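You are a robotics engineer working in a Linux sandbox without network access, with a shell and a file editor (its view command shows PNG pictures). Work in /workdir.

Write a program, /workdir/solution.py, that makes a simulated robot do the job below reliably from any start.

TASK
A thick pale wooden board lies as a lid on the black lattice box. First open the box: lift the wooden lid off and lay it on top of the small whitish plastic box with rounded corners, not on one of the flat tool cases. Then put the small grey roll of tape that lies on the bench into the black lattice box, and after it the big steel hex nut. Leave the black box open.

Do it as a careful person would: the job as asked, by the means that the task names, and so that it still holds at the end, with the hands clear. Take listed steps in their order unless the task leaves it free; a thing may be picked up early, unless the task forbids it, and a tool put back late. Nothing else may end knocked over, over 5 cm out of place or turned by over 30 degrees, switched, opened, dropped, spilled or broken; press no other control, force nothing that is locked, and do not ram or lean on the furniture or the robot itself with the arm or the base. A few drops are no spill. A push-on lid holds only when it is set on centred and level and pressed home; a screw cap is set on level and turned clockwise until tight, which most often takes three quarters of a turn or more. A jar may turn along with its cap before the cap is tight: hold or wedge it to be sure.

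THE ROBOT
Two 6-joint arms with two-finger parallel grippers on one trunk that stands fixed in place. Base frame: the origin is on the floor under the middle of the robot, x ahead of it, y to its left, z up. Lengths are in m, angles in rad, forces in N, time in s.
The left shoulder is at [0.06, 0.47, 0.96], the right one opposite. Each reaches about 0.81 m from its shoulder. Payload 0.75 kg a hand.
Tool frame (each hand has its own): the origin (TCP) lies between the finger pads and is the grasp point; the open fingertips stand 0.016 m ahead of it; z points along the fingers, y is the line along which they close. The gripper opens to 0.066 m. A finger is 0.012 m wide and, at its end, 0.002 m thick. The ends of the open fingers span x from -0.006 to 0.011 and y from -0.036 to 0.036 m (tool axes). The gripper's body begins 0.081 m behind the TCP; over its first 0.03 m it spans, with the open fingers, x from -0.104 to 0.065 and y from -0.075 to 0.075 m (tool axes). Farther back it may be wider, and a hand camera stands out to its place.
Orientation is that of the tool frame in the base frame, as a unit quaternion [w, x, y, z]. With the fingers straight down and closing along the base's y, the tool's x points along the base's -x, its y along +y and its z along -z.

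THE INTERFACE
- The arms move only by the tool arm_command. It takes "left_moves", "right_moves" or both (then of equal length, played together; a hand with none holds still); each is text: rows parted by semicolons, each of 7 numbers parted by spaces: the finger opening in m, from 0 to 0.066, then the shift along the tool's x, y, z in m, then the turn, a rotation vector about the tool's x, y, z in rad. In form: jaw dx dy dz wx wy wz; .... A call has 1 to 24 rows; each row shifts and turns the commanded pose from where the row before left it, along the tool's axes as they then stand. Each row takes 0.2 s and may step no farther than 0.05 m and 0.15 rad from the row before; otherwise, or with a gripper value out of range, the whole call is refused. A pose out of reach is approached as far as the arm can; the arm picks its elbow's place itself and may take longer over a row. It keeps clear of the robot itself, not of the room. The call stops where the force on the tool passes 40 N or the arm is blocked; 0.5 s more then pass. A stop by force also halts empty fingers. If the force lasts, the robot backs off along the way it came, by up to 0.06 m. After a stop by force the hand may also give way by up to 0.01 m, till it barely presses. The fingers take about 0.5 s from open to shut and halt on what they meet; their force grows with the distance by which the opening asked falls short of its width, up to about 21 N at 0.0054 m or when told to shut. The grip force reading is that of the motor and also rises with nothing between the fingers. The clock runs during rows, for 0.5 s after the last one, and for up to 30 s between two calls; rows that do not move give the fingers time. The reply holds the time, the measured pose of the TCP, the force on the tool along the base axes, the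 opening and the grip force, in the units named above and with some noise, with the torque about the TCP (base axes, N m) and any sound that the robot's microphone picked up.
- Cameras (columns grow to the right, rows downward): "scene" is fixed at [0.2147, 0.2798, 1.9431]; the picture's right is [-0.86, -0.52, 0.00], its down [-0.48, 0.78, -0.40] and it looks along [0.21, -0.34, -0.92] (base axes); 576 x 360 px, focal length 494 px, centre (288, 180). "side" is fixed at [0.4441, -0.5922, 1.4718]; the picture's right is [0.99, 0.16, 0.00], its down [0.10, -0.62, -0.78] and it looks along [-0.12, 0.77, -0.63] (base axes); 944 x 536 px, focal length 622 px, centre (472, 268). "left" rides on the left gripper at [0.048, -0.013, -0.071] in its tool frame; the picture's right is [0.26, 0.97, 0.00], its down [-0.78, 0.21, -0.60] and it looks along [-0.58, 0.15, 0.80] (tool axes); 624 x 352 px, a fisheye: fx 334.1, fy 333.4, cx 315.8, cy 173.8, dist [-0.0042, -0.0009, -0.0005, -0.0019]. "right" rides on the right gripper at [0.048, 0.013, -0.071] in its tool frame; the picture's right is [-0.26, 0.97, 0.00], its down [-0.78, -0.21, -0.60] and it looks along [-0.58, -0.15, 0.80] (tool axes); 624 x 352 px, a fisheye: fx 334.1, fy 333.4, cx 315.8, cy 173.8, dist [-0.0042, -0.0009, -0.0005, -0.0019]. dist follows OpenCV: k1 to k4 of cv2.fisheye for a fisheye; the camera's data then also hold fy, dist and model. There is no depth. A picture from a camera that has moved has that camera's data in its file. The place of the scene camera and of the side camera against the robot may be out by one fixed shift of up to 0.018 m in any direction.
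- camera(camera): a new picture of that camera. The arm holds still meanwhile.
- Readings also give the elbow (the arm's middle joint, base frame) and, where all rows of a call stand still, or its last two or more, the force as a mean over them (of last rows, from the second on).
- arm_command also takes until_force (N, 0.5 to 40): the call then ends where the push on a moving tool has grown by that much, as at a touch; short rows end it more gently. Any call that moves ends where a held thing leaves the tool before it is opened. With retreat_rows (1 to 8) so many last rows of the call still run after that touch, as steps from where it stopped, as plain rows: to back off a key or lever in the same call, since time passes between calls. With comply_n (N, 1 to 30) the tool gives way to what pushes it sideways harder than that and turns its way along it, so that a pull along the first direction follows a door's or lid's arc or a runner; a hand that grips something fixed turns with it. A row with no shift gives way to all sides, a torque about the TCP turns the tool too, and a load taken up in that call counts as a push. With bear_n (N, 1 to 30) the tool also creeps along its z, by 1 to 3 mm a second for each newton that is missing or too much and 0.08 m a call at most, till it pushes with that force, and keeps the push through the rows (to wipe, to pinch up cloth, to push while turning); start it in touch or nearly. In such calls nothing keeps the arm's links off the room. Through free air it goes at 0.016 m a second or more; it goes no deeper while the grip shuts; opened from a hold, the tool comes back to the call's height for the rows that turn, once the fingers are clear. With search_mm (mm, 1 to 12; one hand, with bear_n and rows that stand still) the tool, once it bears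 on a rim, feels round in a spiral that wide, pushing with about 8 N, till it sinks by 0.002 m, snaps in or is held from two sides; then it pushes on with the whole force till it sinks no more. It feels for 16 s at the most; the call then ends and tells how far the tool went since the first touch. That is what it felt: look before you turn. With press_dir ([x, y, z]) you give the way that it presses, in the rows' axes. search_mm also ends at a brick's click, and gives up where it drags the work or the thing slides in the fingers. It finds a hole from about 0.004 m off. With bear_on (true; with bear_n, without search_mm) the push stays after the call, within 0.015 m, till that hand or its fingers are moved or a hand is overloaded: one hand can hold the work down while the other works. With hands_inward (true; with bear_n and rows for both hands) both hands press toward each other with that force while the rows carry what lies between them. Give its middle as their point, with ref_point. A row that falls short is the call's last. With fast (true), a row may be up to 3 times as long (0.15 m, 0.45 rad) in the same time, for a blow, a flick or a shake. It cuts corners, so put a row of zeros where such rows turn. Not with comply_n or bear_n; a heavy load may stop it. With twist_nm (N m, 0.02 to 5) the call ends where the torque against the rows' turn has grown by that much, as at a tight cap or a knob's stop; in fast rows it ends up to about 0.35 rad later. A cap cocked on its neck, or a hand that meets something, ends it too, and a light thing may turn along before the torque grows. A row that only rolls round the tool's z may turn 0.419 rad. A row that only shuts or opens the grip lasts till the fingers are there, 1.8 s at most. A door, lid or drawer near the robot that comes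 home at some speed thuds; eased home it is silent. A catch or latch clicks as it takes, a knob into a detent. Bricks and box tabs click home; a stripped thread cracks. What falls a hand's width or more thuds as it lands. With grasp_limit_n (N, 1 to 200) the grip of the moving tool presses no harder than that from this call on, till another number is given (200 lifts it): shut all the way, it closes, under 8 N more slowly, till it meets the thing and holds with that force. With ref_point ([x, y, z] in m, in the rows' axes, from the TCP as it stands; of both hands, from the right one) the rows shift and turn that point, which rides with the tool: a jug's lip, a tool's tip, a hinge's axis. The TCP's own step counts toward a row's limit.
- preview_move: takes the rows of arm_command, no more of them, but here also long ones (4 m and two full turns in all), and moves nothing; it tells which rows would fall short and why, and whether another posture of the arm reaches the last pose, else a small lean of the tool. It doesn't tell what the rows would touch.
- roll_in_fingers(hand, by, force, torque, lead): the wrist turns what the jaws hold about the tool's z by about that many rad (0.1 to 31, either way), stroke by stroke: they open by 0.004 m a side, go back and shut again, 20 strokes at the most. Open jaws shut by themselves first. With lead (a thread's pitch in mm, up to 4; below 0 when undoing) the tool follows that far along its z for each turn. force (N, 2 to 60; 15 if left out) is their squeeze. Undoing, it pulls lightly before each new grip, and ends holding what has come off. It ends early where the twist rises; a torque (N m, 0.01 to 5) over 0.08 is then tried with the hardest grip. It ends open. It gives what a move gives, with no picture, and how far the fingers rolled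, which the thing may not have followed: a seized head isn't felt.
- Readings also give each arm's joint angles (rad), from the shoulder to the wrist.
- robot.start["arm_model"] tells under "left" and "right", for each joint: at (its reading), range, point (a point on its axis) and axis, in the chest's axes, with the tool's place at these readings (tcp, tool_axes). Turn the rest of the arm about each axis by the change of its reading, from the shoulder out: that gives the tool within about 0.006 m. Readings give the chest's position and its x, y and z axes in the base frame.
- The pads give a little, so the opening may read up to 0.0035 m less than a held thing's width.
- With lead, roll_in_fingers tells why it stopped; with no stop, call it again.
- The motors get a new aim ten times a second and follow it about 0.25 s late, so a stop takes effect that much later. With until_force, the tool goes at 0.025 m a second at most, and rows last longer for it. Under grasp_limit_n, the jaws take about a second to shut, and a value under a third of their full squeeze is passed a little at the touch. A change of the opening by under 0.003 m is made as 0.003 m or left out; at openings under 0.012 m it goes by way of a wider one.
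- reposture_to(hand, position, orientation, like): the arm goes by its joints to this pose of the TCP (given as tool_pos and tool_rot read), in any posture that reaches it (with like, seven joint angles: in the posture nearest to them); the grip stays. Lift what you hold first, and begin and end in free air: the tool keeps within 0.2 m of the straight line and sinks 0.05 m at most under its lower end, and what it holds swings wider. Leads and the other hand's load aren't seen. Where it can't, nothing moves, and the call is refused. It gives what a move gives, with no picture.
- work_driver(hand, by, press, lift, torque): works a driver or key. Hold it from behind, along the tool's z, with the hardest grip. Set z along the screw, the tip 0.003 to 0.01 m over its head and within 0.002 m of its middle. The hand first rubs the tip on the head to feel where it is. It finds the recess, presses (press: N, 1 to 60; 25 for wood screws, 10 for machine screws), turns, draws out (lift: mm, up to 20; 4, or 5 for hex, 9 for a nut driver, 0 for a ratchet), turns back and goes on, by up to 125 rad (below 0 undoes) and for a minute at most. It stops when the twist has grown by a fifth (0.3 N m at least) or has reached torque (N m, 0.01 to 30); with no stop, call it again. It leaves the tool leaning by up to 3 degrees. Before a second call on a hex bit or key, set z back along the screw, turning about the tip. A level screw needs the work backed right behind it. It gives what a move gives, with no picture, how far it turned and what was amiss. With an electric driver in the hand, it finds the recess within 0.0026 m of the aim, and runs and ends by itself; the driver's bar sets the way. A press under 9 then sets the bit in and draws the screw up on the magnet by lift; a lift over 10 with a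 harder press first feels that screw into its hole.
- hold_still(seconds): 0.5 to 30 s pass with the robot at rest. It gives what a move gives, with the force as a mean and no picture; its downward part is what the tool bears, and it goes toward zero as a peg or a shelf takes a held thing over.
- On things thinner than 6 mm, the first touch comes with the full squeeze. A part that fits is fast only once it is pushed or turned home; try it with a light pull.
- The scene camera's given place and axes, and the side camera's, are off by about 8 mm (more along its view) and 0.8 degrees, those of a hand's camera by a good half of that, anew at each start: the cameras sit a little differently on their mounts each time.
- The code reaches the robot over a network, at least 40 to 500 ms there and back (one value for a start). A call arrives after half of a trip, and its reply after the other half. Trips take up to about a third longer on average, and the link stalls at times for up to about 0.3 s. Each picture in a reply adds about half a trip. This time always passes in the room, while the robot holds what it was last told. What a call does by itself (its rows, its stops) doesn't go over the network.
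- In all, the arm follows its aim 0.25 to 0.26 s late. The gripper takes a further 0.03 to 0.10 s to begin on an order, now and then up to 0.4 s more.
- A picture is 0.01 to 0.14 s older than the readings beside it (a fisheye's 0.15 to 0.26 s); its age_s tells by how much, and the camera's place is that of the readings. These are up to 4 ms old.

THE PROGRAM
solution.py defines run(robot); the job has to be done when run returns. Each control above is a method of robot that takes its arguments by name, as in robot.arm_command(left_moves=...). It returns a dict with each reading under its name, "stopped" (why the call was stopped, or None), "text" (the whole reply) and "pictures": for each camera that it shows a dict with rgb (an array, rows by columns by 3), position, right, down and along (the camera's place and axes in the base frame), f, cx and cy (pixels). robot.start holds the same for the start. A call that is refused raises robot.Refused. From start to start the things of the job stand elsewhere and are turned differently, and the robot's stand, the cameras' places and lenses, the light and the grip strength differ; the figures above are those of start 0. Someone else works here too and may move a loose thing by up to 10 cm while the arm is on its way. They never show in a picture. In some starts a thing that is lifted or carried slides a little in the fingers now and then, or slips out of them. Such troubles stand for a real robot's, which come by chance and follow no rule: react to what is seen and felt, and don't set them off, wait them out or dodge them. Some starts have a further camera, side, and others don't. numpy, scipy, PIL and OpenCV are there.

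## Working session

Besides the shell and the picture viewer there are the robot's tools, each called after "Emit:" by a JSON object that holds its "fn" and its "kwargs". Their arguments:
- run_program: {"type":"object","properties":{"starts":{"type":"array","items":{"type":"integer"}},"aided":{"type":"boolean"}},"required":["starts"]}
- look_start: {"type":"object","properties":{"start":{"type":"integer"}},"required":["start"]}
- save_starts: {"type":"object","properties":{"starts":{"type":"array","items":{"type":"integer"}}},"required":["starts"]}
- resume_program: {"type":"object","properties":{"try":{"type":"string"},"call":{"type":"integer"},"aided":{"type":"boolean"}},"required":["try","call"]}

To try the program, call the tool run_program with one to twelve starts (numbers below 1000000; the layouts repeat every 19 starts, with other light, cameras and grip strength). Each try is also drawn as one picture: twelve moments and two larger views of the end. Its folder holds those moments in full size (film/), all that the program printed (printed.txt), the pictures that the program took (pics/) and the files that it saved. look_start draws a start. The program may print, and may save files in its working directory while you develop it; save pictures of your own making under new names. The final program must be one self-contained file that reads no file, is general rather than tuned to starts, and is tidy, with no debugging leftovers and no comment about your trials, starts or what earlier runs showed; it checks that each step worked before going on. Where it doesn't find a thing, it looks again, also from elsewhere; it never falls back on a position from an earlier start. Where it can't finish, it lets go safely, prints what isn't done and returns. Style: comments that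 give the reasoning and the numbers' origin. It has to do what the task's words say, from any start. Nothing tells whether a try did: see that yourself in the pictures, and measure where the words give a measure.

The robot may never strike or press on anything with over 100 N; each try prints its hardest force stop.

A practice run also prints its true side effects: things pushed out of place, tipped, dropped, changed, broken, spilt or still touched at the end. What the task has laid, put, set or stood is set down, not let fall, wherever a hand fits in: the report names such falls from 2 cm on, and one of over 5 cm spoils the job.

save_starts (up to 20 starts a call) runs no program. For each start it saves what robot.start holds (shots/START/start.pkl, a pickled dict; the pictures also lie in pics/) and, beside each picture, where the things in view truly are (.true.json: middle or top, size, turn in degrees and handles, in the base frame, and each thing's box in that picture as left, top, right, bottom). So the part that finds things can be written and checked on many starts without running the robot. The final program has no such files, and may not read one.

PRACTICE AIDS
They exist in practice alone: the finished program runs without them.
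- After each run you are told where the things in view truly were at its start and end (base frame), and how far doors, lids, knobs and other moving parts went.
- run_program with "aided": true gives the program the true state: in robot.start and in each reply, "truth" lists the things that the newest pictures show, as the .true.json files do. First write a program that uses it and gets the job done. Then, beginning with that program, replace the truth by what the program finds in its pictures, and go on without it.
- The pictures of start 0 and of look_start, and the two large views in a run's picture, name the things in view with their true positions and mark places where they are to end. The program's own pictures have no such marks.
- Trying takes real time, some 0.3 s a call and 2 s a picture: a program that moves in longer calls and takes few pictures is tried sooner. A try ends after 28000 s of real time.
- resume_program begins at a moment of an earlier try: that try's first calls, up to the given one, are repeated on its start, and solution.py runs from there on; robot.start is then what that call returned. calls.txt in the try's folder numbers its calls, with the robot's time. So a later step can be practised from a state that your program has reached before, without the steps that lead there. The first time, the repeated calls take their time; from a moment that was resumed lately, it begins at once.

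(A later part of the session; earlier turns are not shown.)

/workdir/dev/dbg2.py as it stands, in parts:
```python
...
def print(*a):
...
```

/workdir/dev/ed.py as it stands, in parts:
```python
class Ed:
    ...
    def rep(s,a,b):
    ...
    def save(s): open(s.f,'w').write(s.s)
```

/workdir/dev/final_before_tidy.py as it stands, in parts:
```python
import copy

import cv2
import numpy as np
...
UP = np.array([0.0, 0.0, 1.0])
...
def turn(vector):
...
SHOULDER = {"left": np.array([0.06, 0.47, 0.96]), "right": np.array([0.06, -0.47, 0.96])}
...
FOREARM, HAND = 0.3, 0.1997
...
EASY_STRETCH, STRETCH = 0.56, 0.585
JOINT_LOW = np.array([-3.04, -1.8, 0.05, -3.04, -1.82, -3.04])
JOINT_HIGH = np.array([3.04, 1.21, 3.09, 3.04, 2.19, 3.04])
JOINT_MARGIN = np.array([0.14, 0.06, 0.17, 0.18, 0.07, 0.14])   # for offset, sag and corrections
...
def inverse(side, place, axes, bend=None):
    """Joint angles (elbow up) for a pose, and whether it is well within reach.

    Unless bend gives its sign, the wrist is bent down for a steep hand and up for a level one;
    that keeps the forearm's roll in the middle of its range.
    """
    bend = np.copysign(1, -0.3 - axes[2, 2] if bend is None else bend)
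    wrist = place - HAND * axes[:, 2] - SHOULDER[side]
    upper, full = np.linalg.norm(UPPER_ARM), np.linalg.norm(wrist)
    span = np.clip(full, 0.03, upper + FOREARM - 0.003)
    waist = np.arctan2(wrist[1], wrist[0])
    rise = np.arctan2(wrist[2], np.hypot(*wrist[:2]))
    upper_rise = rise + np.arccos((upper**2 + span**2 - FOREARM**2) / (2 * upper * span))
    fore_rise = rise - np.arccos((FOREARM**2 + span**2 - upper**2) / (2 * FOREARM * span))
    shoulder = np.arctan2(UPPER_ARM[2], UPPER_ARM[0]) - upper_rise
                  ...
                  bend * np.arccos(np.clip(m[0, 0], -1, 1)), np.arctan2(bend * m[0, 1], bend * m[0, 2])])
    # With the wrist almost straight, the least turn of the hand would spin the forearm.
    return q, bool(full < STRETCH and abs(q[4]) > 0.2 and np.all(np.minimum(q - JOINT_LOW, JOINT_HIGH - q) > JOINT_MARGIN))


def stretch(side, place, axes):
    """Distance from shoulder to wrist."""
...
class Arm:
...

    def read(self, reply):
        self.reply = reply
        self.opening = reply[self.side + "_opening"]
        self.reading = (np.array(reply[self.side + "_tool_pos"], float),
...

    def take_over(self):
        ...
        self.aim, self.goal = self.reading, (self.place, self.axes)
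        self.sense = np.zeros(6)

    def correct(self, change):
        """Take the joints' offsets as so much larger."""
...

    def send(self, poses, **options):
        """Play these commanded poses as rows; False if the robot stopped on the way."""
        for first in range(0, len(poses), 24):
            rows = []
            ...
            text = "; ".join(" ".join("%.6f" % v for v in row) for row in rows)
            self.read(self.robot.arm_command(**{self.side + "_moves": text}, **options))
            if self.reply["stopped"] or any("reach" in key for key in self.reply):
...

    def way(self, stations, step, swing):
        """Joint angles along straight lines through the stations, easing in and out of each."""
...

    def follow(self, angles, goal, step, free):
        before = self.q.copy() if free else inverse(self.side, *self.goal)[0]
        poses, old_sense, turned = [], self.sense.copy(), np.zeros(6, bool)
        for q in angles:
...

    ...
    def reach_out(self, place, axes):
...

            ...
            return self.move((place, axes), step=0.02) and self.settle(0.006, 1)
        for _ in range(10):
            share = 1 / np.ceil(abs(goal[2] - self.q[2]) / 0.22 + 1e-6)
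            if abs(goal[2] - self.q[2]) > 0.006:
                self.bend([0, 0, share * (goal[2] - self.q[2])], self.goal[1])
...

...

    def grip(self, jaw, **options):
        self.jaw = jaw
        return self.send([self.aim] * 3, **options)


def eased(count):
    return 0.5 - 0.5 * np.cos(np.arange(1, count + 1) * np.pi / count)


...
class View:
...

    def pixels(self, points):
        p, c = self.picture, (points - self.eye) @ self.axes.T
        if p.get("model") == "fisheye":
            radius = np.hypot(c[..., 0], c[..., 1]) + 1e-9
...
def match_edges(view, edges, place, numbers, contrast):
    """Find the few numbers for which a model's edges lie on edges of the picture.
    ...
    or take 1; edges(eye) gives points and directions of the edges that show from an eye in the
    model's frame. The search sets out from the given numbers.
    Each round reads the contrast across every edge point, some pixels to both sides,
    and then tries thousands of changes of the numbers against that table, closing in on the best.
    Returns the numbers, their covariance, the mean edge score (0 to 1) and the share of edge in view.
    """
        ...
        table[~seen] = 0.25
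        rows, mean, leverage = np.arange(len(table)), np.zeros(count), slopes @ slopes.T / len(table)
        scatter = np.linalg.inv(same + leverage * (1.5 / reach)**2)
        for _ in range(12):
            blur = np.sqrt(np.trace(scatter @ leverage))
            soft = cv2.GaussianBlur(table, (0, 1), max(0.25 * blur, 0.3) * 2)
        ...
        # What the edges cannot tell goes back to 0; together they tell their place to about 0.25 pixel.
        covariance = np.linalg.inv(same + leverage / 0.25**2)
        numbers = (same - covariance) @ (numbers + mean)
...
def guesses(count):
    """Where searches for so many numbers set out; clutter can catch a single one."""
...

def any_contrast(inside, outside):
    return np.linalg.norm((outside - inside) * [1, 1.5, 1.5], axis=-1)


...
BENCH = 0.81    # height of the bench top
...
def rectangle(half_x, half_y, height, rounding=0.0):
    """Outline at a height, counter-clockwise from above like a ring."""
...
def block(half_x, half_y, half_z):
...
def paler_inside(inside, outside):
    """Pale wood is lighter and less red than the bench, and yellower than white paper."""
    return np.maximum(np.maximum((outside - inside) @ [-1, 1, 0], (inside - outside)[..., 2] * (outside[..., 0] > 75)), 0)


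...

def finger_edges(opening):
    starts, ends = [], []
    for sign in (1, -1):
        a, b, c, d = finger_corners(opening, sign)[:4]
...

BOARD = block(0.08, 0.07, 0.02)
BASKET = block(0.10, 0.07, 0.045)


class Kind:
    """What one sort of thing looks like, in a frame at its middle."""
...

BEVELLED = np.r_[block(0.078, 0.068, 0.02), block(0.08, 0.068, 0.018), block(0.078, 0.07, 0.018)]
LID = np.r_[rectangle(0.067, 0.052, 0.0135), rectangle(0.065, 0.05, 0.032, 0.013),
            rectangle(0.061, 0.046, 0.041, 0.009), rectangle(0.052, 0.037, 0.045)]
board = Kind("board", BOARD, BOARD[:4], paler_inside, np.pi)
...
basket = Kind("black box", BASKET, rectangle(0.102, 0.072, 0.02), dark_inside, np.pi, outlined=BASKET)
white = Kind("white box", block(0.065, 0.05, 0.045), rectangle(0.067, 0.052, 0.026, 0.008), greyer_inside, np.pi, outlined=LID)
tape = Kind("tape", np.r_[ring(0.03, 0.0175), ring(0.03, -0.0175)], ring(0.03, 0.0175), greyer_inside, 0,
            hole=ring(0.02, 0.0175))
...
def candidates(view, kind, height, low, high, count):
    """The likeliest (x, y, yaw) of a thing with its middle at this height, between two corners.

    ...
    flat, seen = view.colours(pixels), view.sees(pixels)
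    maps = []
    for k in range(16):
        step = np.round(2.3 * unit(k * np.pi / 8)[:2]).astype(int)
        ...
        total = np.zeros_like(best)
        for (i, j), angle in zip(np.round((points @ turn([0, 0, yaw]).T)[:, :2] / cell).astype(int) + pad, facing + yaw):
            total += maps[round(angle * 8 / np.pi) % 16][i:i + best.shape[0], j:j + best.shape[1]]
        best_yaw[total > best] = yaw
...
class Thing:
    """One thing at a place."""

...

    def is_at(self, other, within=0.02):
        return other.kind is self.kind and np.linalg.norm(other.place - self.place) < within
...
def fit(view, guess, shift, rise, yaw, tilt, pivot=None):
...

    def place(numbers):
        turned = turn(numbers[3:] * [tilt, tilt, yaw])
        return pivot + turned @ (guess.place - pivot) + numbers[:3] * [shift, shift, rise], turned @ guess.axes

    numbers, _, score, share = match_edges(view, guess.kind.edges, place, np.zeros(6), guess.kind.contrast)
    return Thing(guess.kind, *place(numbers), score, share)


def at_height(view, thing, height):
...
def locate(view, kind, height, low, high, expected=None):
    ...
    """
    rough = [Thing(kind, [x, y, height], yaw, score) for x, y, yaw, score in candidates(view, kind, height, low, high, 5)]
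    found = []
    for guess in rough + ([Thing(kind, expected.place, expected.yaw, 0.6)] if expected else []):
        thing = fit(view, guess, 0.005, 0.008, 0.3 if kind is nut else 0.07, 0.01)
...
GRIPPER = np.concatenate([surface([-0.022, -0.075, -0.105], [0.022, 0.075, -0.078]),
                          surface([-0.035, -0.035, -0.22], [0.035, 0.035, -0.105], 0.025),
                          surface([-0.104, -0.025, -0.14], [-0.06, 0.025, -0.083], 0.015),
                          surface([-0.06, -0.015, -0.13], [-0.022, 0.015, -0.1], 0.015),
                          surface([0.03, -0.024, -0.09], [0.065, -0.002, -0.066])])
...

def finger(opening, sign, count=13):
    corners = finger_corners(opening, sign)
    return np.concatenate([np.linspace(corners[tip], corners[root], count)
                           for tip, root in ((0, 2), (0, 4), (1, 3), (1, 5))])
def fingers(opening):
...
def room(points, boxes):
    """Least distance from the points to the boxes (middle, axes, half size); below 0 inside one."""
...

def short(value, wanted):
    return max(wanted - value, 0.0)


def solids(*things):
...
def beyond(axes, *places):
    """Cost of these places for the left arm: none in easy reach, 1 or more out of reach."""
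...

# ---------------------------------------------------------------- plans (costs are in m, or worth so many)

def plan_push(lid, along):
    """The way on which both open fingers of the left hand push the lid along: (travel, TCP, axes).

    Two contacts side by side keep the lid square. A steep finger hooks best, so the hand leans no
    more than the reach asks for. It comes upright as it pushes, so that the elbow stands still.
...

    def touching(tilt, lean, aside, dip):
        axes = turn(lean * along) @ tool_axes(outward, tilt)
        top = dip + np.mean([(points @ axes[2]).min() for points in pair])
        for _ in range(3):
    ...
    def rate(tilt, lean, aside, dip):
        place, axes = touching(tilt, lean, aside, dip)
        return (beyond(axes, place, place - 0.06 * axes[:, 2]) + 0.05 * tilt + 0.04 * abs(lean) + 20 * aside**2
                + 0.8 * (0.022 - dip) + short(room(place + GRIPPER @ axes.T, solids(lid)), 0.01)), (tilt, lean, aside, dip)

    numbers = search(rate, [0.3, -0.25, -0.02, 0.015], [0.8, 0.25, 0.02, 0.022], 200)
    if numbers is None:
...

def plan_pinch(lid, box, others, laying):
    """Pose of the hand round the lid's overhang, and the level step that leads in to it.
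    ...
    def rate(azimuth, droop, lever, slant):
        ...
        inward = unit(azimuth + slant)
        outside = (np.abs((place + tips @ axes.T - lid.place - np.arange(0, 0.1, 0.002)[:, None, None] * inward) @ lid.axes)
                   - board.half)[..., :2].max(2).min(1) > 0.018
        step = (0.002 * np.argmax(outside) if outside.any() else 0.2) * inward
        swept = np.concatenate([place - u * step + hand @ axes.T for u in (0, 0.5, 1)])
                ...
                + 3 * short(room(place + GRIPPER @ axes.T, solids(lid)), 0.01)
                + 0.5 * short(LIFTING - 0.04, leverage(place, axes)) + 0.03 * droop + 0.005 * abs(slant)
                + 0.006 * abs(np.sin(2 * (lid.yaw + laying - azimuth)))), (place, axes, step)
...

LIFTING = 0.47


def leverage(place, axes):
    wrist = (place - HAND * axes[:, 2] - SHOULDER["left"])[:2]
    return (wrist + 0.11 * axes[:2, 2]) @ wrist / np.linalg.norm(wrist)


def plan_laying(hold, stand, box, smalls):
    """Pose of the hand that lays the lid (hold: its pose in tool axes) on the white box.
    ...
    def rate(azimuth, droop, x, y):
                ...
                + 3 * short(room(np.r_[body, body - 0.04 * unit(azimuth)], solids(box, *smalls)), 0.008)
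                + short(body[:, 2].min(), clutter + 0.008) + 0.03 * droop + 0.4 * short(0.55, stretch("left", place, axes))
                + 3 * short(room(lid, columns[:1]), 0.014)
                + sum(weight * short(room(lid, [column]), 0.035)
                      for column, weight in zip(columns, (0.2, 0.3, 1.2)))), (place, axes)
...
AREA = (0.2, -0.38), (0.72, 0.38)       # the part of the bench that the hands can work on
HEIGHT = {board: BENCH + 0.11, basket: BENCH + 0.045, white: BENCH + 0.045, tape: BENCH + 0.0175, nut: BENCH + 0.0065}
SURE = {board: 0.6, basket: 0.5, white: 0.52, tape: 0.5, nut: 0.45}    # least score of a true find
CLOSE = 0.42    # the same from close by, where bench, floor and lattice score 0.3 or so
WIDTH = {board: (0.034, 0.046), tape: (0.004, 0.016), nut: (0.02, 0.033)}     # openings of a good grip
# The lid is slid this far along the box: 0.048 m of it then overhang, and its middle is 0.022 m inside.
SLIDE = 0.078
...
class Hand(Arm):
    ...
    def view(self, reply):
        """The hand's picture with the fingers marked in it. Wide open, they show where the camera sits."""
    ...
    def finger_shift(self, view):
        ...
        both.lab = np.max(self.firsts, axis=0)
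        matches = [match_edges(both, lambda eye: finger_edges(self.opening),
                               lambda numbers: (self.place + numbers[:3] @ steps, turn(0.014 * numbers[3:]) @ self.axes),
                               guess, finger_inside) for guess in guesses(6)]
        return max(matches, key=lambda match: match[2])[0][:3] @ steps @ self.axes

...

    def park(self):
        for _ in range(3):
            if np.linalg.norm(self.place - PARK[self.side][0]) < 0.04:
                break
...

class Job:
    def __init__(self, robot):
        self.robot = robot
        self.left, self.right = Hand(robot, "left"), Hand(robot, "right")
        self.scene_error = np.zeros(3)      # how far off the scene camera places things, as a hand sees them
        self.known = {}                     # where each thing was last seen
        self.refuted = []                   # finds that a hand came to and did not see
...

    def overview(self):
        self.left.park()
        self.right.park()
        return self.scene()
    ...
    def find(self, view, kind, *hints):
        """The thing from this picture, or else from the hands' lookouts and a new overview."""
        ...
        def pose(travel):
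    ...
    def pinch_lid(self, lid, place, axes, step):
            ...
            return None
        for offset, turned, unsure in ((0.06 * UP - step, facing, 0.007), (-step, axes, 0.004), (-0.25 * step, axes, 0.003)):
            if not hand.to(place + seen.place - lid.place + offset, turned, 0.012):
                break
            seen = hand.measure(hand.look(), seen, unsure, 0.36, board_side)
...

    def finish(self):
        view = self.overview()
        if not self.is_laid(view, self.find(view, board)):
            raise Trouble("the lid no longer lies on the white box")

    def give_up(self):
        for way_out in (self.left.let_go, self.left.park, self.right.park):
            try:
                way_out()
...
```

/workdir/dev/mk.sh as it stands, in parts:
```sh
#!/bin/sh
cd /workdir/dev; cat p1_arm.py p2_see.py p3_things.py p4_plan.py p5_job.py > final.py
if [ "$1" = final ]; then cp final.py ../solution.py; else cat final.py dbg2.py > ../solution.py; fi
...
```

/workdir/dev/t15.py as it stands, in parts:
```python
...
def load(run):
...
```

```bash
cd /workdir/dev; python - <<'E'
from ed import Ed
e=Ed('p1_arm.py')
e.rep('''import copy

import cv2''','''"""Lay the wooden lid on the white box, then put the tape and the nut into the black box.

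The left hand does the work; the right one keeps out of the way or lends its camera. The lid is
wider than the gripper opens, so it is slid out till one end overhangs, pinched there from the
side and carried level. The tape is taken by its wall and the nut across two flats, and both are
stood on the floor of the black box.

Things are found by fitting their outlines to the edges in a picture. The scene camera tells where
they are to about a centimetre, and the hand's camera leads the last part of each way. Every step
begins with a new look, so a thing that was moved or has slipped is taken up where it now lies.

Lengths are in m and angles in rad. A pose is a place and a matrix whose columns are its axes.
"""
import copy

import cv2''')
e.rep('''    # With the wrist almost straight, the least turn of the hand would spin the forearm.
    return q, bool(full < STRETCH and abs(q[4]) > 0.2 and np.all(np.minimum(q - JOINT_LOW, JOINT_HIGH - q) > JOINT_MARGIN))
''','''    in_range = np.all(np.minimum(q - JOINT_LOW, JOINT_HIGH - q) > JOINT_MARGIN)
    # With the wrist almost straight, the least turn of the hand would spin the forearm.
    return q, bool(in_range and full < STRETCH and abs(q[4]) > 0.2)
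''')
e.rep('''    def read(self, reply):
''','''    def read(self, reply):
        """Take in a reply: the pose as the robot reads it, and as it is with the joints' offsets."""
''')
e.rep('''        self.sense = np.zeros(6)

''','''        self.sense = np.zeros(6)    # the way that each joint last turned

''')
e.rep('''    def follow(self, angles, goal, step, free):
''','''    def follow(self, angles, goal, step, free):
        """Lead the joints through these angles. Where the hand is free of contact, what they miss is learnt."""
''')
e.rep('''        for _ in range(10):
            share = 1''','''        for _ in range(10):
            # 0.22 rad of the elbow lift the load by about 0.06 m.
            share = 1''')
e.rep('''    def grip(self, jaw, **options):
        self.jaw = jaw
        return self.send([self.aim] * 3, **options)
''','''    def grip(self, jaw):
        """Three still rows cover the 0.5 s that the fingers take."""
        self.jaw = jaw
        return self.send([self.aim] * 3)
''').rep("def send(self, poses, **options):","def send(self, poses):").rep('text}, **options))','text}))')
e.rep('''        """Play these commanded poses as rows; False if the robot stopped on the way."""''','''        """Play these commanded poses as rows, 24 to a call; False if the robot stopped on the way."""''')
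e.rep('''def eased(count):
''','''def eased(count):
    """Shares of a way, up to 1, that start and end gently."""
''')
e.save()

e=Ed('p2_see.py')
e.rep('''    def pixels(self, points):
''','''    def pixels(self, points):
        """Where points of the base frame lie in the picture (pinhole, or OpenCV's fisheye model)."""
''')
e.rep('''    model's frame. The search sets out from the given numbers.
    Each round reads the contrast across every edge point, some pixels to both sides,
    and then tries thousands of changes of the numbers against that table, closing in on the best.
    Returns''','''    model's frame. The search sets out from the given numbers. Each round reads the contrast across
    every edge point, some pixels to both sides, and then tries thousands of changes of the numbers
    against that table, closing in on the best.

    Returns''')
e.rep("rows, mean, leverage = np.arange","rows, mean, normal = np.arange").rep("same + leverage * (1.5","same + normal * (1.5").rep("scatter @ leverage","scatter @ normal").rep("same + leverage / 0.25","same + normal / 0.25")
e.rep('''def any_contrast(inside, outside):
''','''def any_contrast(inside, outside):
    """Strength of an edge, from the Lab colours on its two sides."""
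''')
e.save()

e=Ed('p3_things.py')
e.rep('''    return np.maximum(np.maximum((outside - inside) @ [-1, 1, 0], (inside - outside)[..., 2] * (outside[..., 0] > 75)), 0)
''','''    on_bench, on_paper = (outside - inside) @ [-1, 1, 0], (inside - outside)[..., 2] * (outside[..., 0] > 75)
    return np.maximum(np.maximum(on_bench, on_paper), 0)
''')
e.rep('''def finger_edges(opening):
''','''def finger_edges(opening):
    """Edge points round the foremost 0.04 m of both fingers."""
''')
e.rep('''BOARD = block(0.08, 0.07, 0.02)
BASKET = block(0.10, 0.07, 0.045)


class Kind''','''class Kind''')
e.rep('''BEVELLED = np.r_[''','''# The things' measured sizes: the board that serves as the lid is 0.16 x 0.14 x 0.04 m, the black box
# 0.20 x 0.14 x 0.09, the white box 0.13 x 0.10 x 0.09 with a domed top, the tape 0.06 across and 0.035
# high, the nut 0.03 across its corners and 0.013 high. Bevels, rims and holes are read off pictures.
BOARD = block(0.08, 0.07, 0.02)
BASKET = block(0.10, 0.07, 0.045)
BEVELLED = np.r_[''')
e.rep('''LID = np.r_[rectangle(0.067, 0.052, 0.0135), rectangle(0.065, 0.05, 0.032, 0.013),
            rectangle''','''DOME = np.r_[rectangle(0.067, 0.052, 0.0135), rectangle(0.065, 0.05, 0.032, 0.013),
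             rectangle''')
e.rep('''greyer_inside, np.pi, outlined=LID)''','''greyer_inside, np.pi,
             outlined=DOME)''')
e.rep('''    maps = []
''','''    maps = []   # edge strength for each of 16 directions; as in match_edges, hidden places count as weak
''')
e.rep('''        for (i, j), angle in zip(np.round((points @ turn([0, 0, yaw]).T)[:, :2] / cell).astype(int) + pad, facing + yaw):
''','''        cells = np.round((points @ turn([0, 0, yaw]).T)[:, :2] / cell).astype(int) + pad
        for (i, j), angle in zip(cells, facing + yaw):
''')
e.rep('''"""The likeliest (x, y, yaw) of a thing''','''"""The likeliest (x, y, yaw, score) of a thing''')
e.rep('''    rough = [Thing(kind, [x, y, height], yaw, score) for x, y, yaw, score in candidates(view, kind, height, low, high, 5)]
''','''    rough = [Thing(kind, [x, y, height], yaw, score)
             for x, y, yaw, score in candidates(view, kind, height, low, high, 5)]
''')
e.rep('''    """One thing at a place."""''','''    """One thing at a place, with its axes or yaw, its edge score and the share of its edges in view."""''')
e.save()

e=Ed('p4_plan.py')
e.rep('''def finger(opening, sign, count=13):
''','''def finger(opening, sign, count=13):
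    """Points along the four long edges of one finger, in tool axes."""
''')
e.rep('''def short(value, wanted):
''','''def short(value, wanted):
    """By how much a value falls short of what is wanted."""
''')
e.rep('''# ---------------------------------------------------------------- plans (costs are in m, or worth so many)
''','''# ---------------------------------------------------------------- plans

# Costs are lengths in m, or worth so many; their weights rank a touch above an awkward pose.
# The room asked for, 0.006 to 0.02 m, is a few times the 0.003 m to which a hand's camera leads it.

''')
e.rep('''    def touching(tilt, lean, aside, dip):
''','''    def touching(tilt, lean, aside, dip):
        """The pose in which both fingers touch the rear edge, with their tips so far below the lid's top."""
''')
e.rep('''        return (beyond(axes, place, place - 0.06 * axes[:, 2]) + 0.05 * tilt + 0.04 * abs(lean) + 20 * aside**2
                + 0.8 * (0.022 - dip) + short(room(place + GRIPPER @ axes.T, solids(lid)), 0.01)), (tilt, lean, aside, dip)

''','''        cost = (beyond(axes, place, place - 0.06 * axes[:, 2]) + 0.05 * tilt + 0.04 * abs(lean) + 20 * aside**2
                + 0.8 * (0.022 - dip) + short(room(place + GRIPPER @ axes.T, solids(lid)), 0.01))
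        return cost, (tilt, lean, aside, dip)

    # The tips dip about half way down the lid's edge, well above the rim of the box.
''')
e.rep('''        outside = (np.abs((place + tips @ axes.T - lid.place - np.arange(0, 0.1, 0.002)[:, None, None] * inward) @ lid.axes)
                   - board.half)[..., :2].max(2).min(1) > 0.018
''','''        drawn = place + tips @ axes.T - lid.place - np.arange(0, 0.1, 0.002)[:, None, None] * inward
        outside = (np.abs(drawn @ lid.axes) - board.half)[..., :2].max(2).min(1) > 0.018
''')
e.rep("short(LIFTING - 0.04, leverage(place, axes))","short(LIFTING, leverage(place, axes))")
e.rep('''LIFTING = 0.47


def leverage(place, axes):
    wrist = (place - HAND * axes[:, 2] - SHOULDER["left"])[:2]
    return (wrist + 0.11 * axes[:2, 2]) @ wrist / np.linalg.norm(wrist)


''','')
e.rep('''def plan_pinch(lid,''','''LIFTING = 0.43      # the longest lever at which the shoulder still raises hand and lid with ease


def leverage(place, axes):
    """Lever of hand and lid about the left shoulder; their weight acts about 0.11 m ahead of the wrist."""
    wrist = (place - HAND * axes[:, 2] - SHOULDER["left"])[:2]
    return (wrist + 0.11 * axes[:2, 2]) @ wrist / np.linalg.norm(wrist)


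def plan_pinch(lid,''')
e.rep('''                + short(body[:, 2].min(), clutter + 0.008) + 0.03 * droop + 0.4 * short(0.55, stretch("left", place, axes))
                + 3 * short(room(lid, columns[:1]), 0.014)
''','''                + short(body[:, 2].min(), clutter + 0.008) + 0.03 * droop
                + 0.4 * short(0.55, stretch("left", place, axes)) + 3 * short(room(lid, columns[:1]), 0.014)
''')
e.save()

e=Ed('p5_job.py')
e.rep('''        matches = [match_edges(both, lambda eye: finger_edges(self.opening),
                               lambda numbers: (self.place + numbers[:3] @ steps, turn(0.014 * numbers[3:]) @ self.axes),
                               guess, finger_inside) for guess in guesses(6)]
''','''
        def place(numbers):
            # The camera is also turned on its mount, by less than 0.8 degrees.
            return self.place + numbers[:3] @ steps, turn(0.014 * numbers[3:]) @ self.axes

        matches = [match_edges(both, lambda _: finger_edges(self.opening), place, guess, finger_inside)
                   for guess in guesses(6)]
''')
e.rep('''        for offset, turned, unsure in ((0.06 * UP - step, facing, 0.007), (-step, axes, 0.004), (-0.25 * step, axes, 0.003)):
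''','''        for offset, turned, unsure in ((0.06 * UP - step, facing, 0.007), (-step, axes, 0.004),
                                       (-0.25 * step, axes, 0.003)):
''')
e.rep('''    def park(self):
''','''    def park(self):
        """Go out of the scene camera's way, keeping hold of any load."""
''')
e.rep('''    def overview(self):
''','''    def overview(self):
        """The scene camera's picture with both arms out of its way."""
''')
e.rep('''class Job:
''','''class Job:
    """The steps of the job, and what is known of the things."""

''')
e.rep('''    def finish(self):
''','''    def finish(self):
        """Draw the hands clear and take a last look at the lid."""
''')
e.rep('''    def give_up(self):
''','''    def give_up(self):
        """Set down whatever is held and draw the hands clear."""
''')
e.rep('''HEIGHT = {board: BENCH + 0.11, basket''','''# Height of each thing's middle; both boxes are 0.09 m high, so the lid's is the same on either.
HEIGHT = {board: BENCH + 0.11, basket''')
e.rep('''SURE = {board: 0.6, basket: 0.5, white: 0.52, tape: 0.5, nut: 0.45}    # least score of a true find
CLOSE = 0.42    # the same from close by, where bench, floor and lattice score 0.3 or so
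WIDTH = {board: (0.034, 0.046), tape: (0.004, 0.016), nut: (0.02, 0.033)}     # openings of a good grip
''','''# Least score of a true find. A clean outline scores 0.6 to 0.85, chance edges in the clutter under 0.5.
SURE = {board: 0.6, basket: 0.5, white: 0.52, tape: 0.5, nut: 0.45}
CLOSE = 0.42    # the same from close by, where bench, floor and lattice score 0.3 or so
# Openings of a good grip: the lid's thickness, the tape's wall and the nut's width, give or take 0.006 m.
WIDTH = {board: (0.034, 0.046), tape: (0.004, 0.016), nut: (0.02, 0.033)}
''')
e.rep('''        error = np.zeros(3)
        for back, within in''','''        # Two pictures on the way in, from 0.1 and 0.04 m off, correct the aim and tell if the thing has gone.
        error = np.zeros(3)
        for back, within in''')
e.rep('''    def is_at(self''','''    def is_at(self''') if False else None
e.save()
E
./mk.sh final; awk 'length>120{print FILENAME": "FNR}' final.py; grep -n -i "trial\|start[s ]\|run[s ]\|debug\|truth\|open(" final.py | cut -c1-150; python - <<'E'
# the tidying must not have changed what the program computes
import ast,difflib
def code(f):
    t=ast.parse(open(f).read())
    for n in ast.walk(t):
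        if isinstance(n,(ast.Module,ast.FunctionDef,ast.ClassDef)) and ast.get_docstring(n): n.body=n.body[1:]
    return ast.unparse(t).splitlines()
for l in difflib.unified_diff(code('/workdir/dev/final_before_tidy.py'),code('/workdir/dev/final.py'),n=0,lineterm=''):
    if l[:2] not in('@@','--','++'): print(l[:110])
E
```

```text
1486 final.py
139:        """At the start and after a stop, the robot's aim is the pose that it reads."""
283:    """Shares of a way, up to 1, that start and end gently."""
288:    """Poses from start to end, in steps within what a row allows (0.05 m, 0.15 rad)."""
349:def along_edges(starts, ends, spacing):
351:    lengths = np.linalg.norm(ends - starts, axis=1) + 1e-9
355:    directions = (ends - starts)[edge] / lengths[edge, None]
485:    starts, ends = [], []
489:        starts += list(chain[:-1])
491:    return along_edges(np.array(starts), np.array(ends), 0.0015)
1056:            view.cover(np.r_[start + block(0.035, 0.035, 0.035), end + block(0.035, 0.035, 0.035)])
-    return (q, bool(full < STRETCH and abs(q[4]) > 0.2 and np.all(np.minimum(q - JOINT_LOW, JOINT_HIGH - q) >
+    in_range = np.all(np.minimum(q - JOINT_LOW, JOINT_HIGH - q) > JOINT_MARGIN)
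+    return (q, bool(in_range and full < STRETCH and (abs(q[4]) > 0.2)))
-    def send(self, poses, **options):
+    def send(self, poses):
-            self.read(self.robot.arm_command(**{self.side + '_moves': text}, **options))
+            self.read(self.robot.arm_command(**{self.side + '_moves': text}))
-    def grip(self, jaw, **options):
+    def grip(self, jaw):
-        return self.send([self.aim] * 3, **options)
+        return self.send([self.aim] * 3)
-        rows, mean, leverage = (np.arange(len(table)), np.zeros(count), slopes @ slopes.T / len(table))
-        scatter = np.linalg.inv(same + leverage * (1.5 / reach) ** 2)
+        rows, mean, normal = (np.arange(len(table)), np.zeros(count), slopes @ slopes.T / len(table))
+        scatter = np.linalg.inv(same + normal * (1.5 / reach) ** 2)
-            blur = np.sqrt(np.trace(scatter @ leverage))
+            blur = np.sqrt(np.trace(scatter @ normal))
-        covariance = np.linalg.inv(same + leverage / 0.25 ** 2)
+        covariance = np.linalg.inv(same + normal / 0.25 ** 2)
-    return np.maximum(np.maximum((outside - inside) @ [-1, 1, 0], (inside - outside)[..., 2] * (outside[..., 
+    on_bench, on_paper = ((outside - inside) @ [-1, 1, 0], (inside - outside)[..., 2] * (outside[..., 0] > 75
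+    return np.maximum(np.maximum(on_bench, on_paper), 0)
-BOARD = block(0.08, 0.07, 0.02)
-BASKET = block(0.1, 0.07, 0.045)
+BOARD = block(0.08, 0.07, 0.02)
+BASKET = block(0.1, 0.07, 0.045)
-LID = np.r_[rectangle(0.067, 0.052, 0.0135), rectangle(0.065, 0.05, 0.032, 0.013), rectangle(0.061, 0.046, 0.
+DOME = np.r_[rectangle(0.067, 0.052, 0.0135), rectangle(0.065, 0.05, 0.032, 0.013), rectangle(0.061, 0.046, 0
-white = Kind('white box', block(0.065, 0.05, 0.045), rectangle(0.067, 0.052, 0.026, 0.008), greyer_inside, np
+white = Kind('white box', block(0.065, 0.05, 0.045), rectangle(0.067, 0.052, 0.026, 0.008), greyer_inside, np
-        for (i, j), angle in zip(np.round((points @ turn([0, 0, yaw]).T)[:, :2] / cell).astype(int) + pad, fa
+        cells = np.round((points @ turn([0, 0, yaw]).T)[:, :2] / cell).astype(int) + pad
+        for (i, j), angle in zip(cells, facing + yaw):
-        return (beyond(axes, place, place - 0.06 * axes[:, 2]) + 0.05 * tilt + 0.04 * abs(lean) + 20 * aside 
+        cost = beyond(axes, place, place - 0.06 * axes[:, 2]) + 0.05 * tilt + 0.04 * abs(lean) + 20 * aside *
+        return (cost, (tilt, lean, aside, dip))
+LIFTING = 0.43
+
+def leverage(place, axes):
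+    wrist = (place - HAND * axes[:, 2] - SHOULDER['left'])[:2]
+    return (wrist + 0.11 * axes[:2, 2]) @ wrist / np.linalg.norm(wrist)
-        outside = (np.abs((place + tips @ axes.T - lid.place - np.arange(0, 0.1, 0.002)[:, None, None] * inwa
+        drawn = place + tips @ axes.T - lid.place - np.arange(0, 0.1, 0.002)[:, None, None] * inward
+        outside = (np.abs(drawn @ lid.axes) - board.half)[..., :2].max(2).min(1) > 0.018
-        return (beyond(axes, place, place - step, place + 0.1 * UP) + 0.01 * lever / np.clip(depth, 0.001, 0.
+        return (beyond(axes, place, place - step, place + 0.1 * UP) + 0.01 * lever / np.clip(depth, 0.001, 0.
-LIFTING = 0.47
-
-def leverage(place, axes):
-    wrist = (place - HAND * axes[:, 2] - SHOULDER['left'])[:2]
-    return (wrist + 0.11 * axes[:2, 2]) @ wrist / np.linalg.norm(wrist)
-        matches = [match_edges(both, lambda eye: finger_edges(self.opening), lambda numbers: (self.place + nu
+
+        def place(numbers):
+            return (self.place + numbers[:3] @ steps, turn(0.014 * numbers[3:]) @ self.axes)
+        matches = [match_edges(both, lambda _: finger_edges(self.opening), place, guess, finger_inside) for g
```

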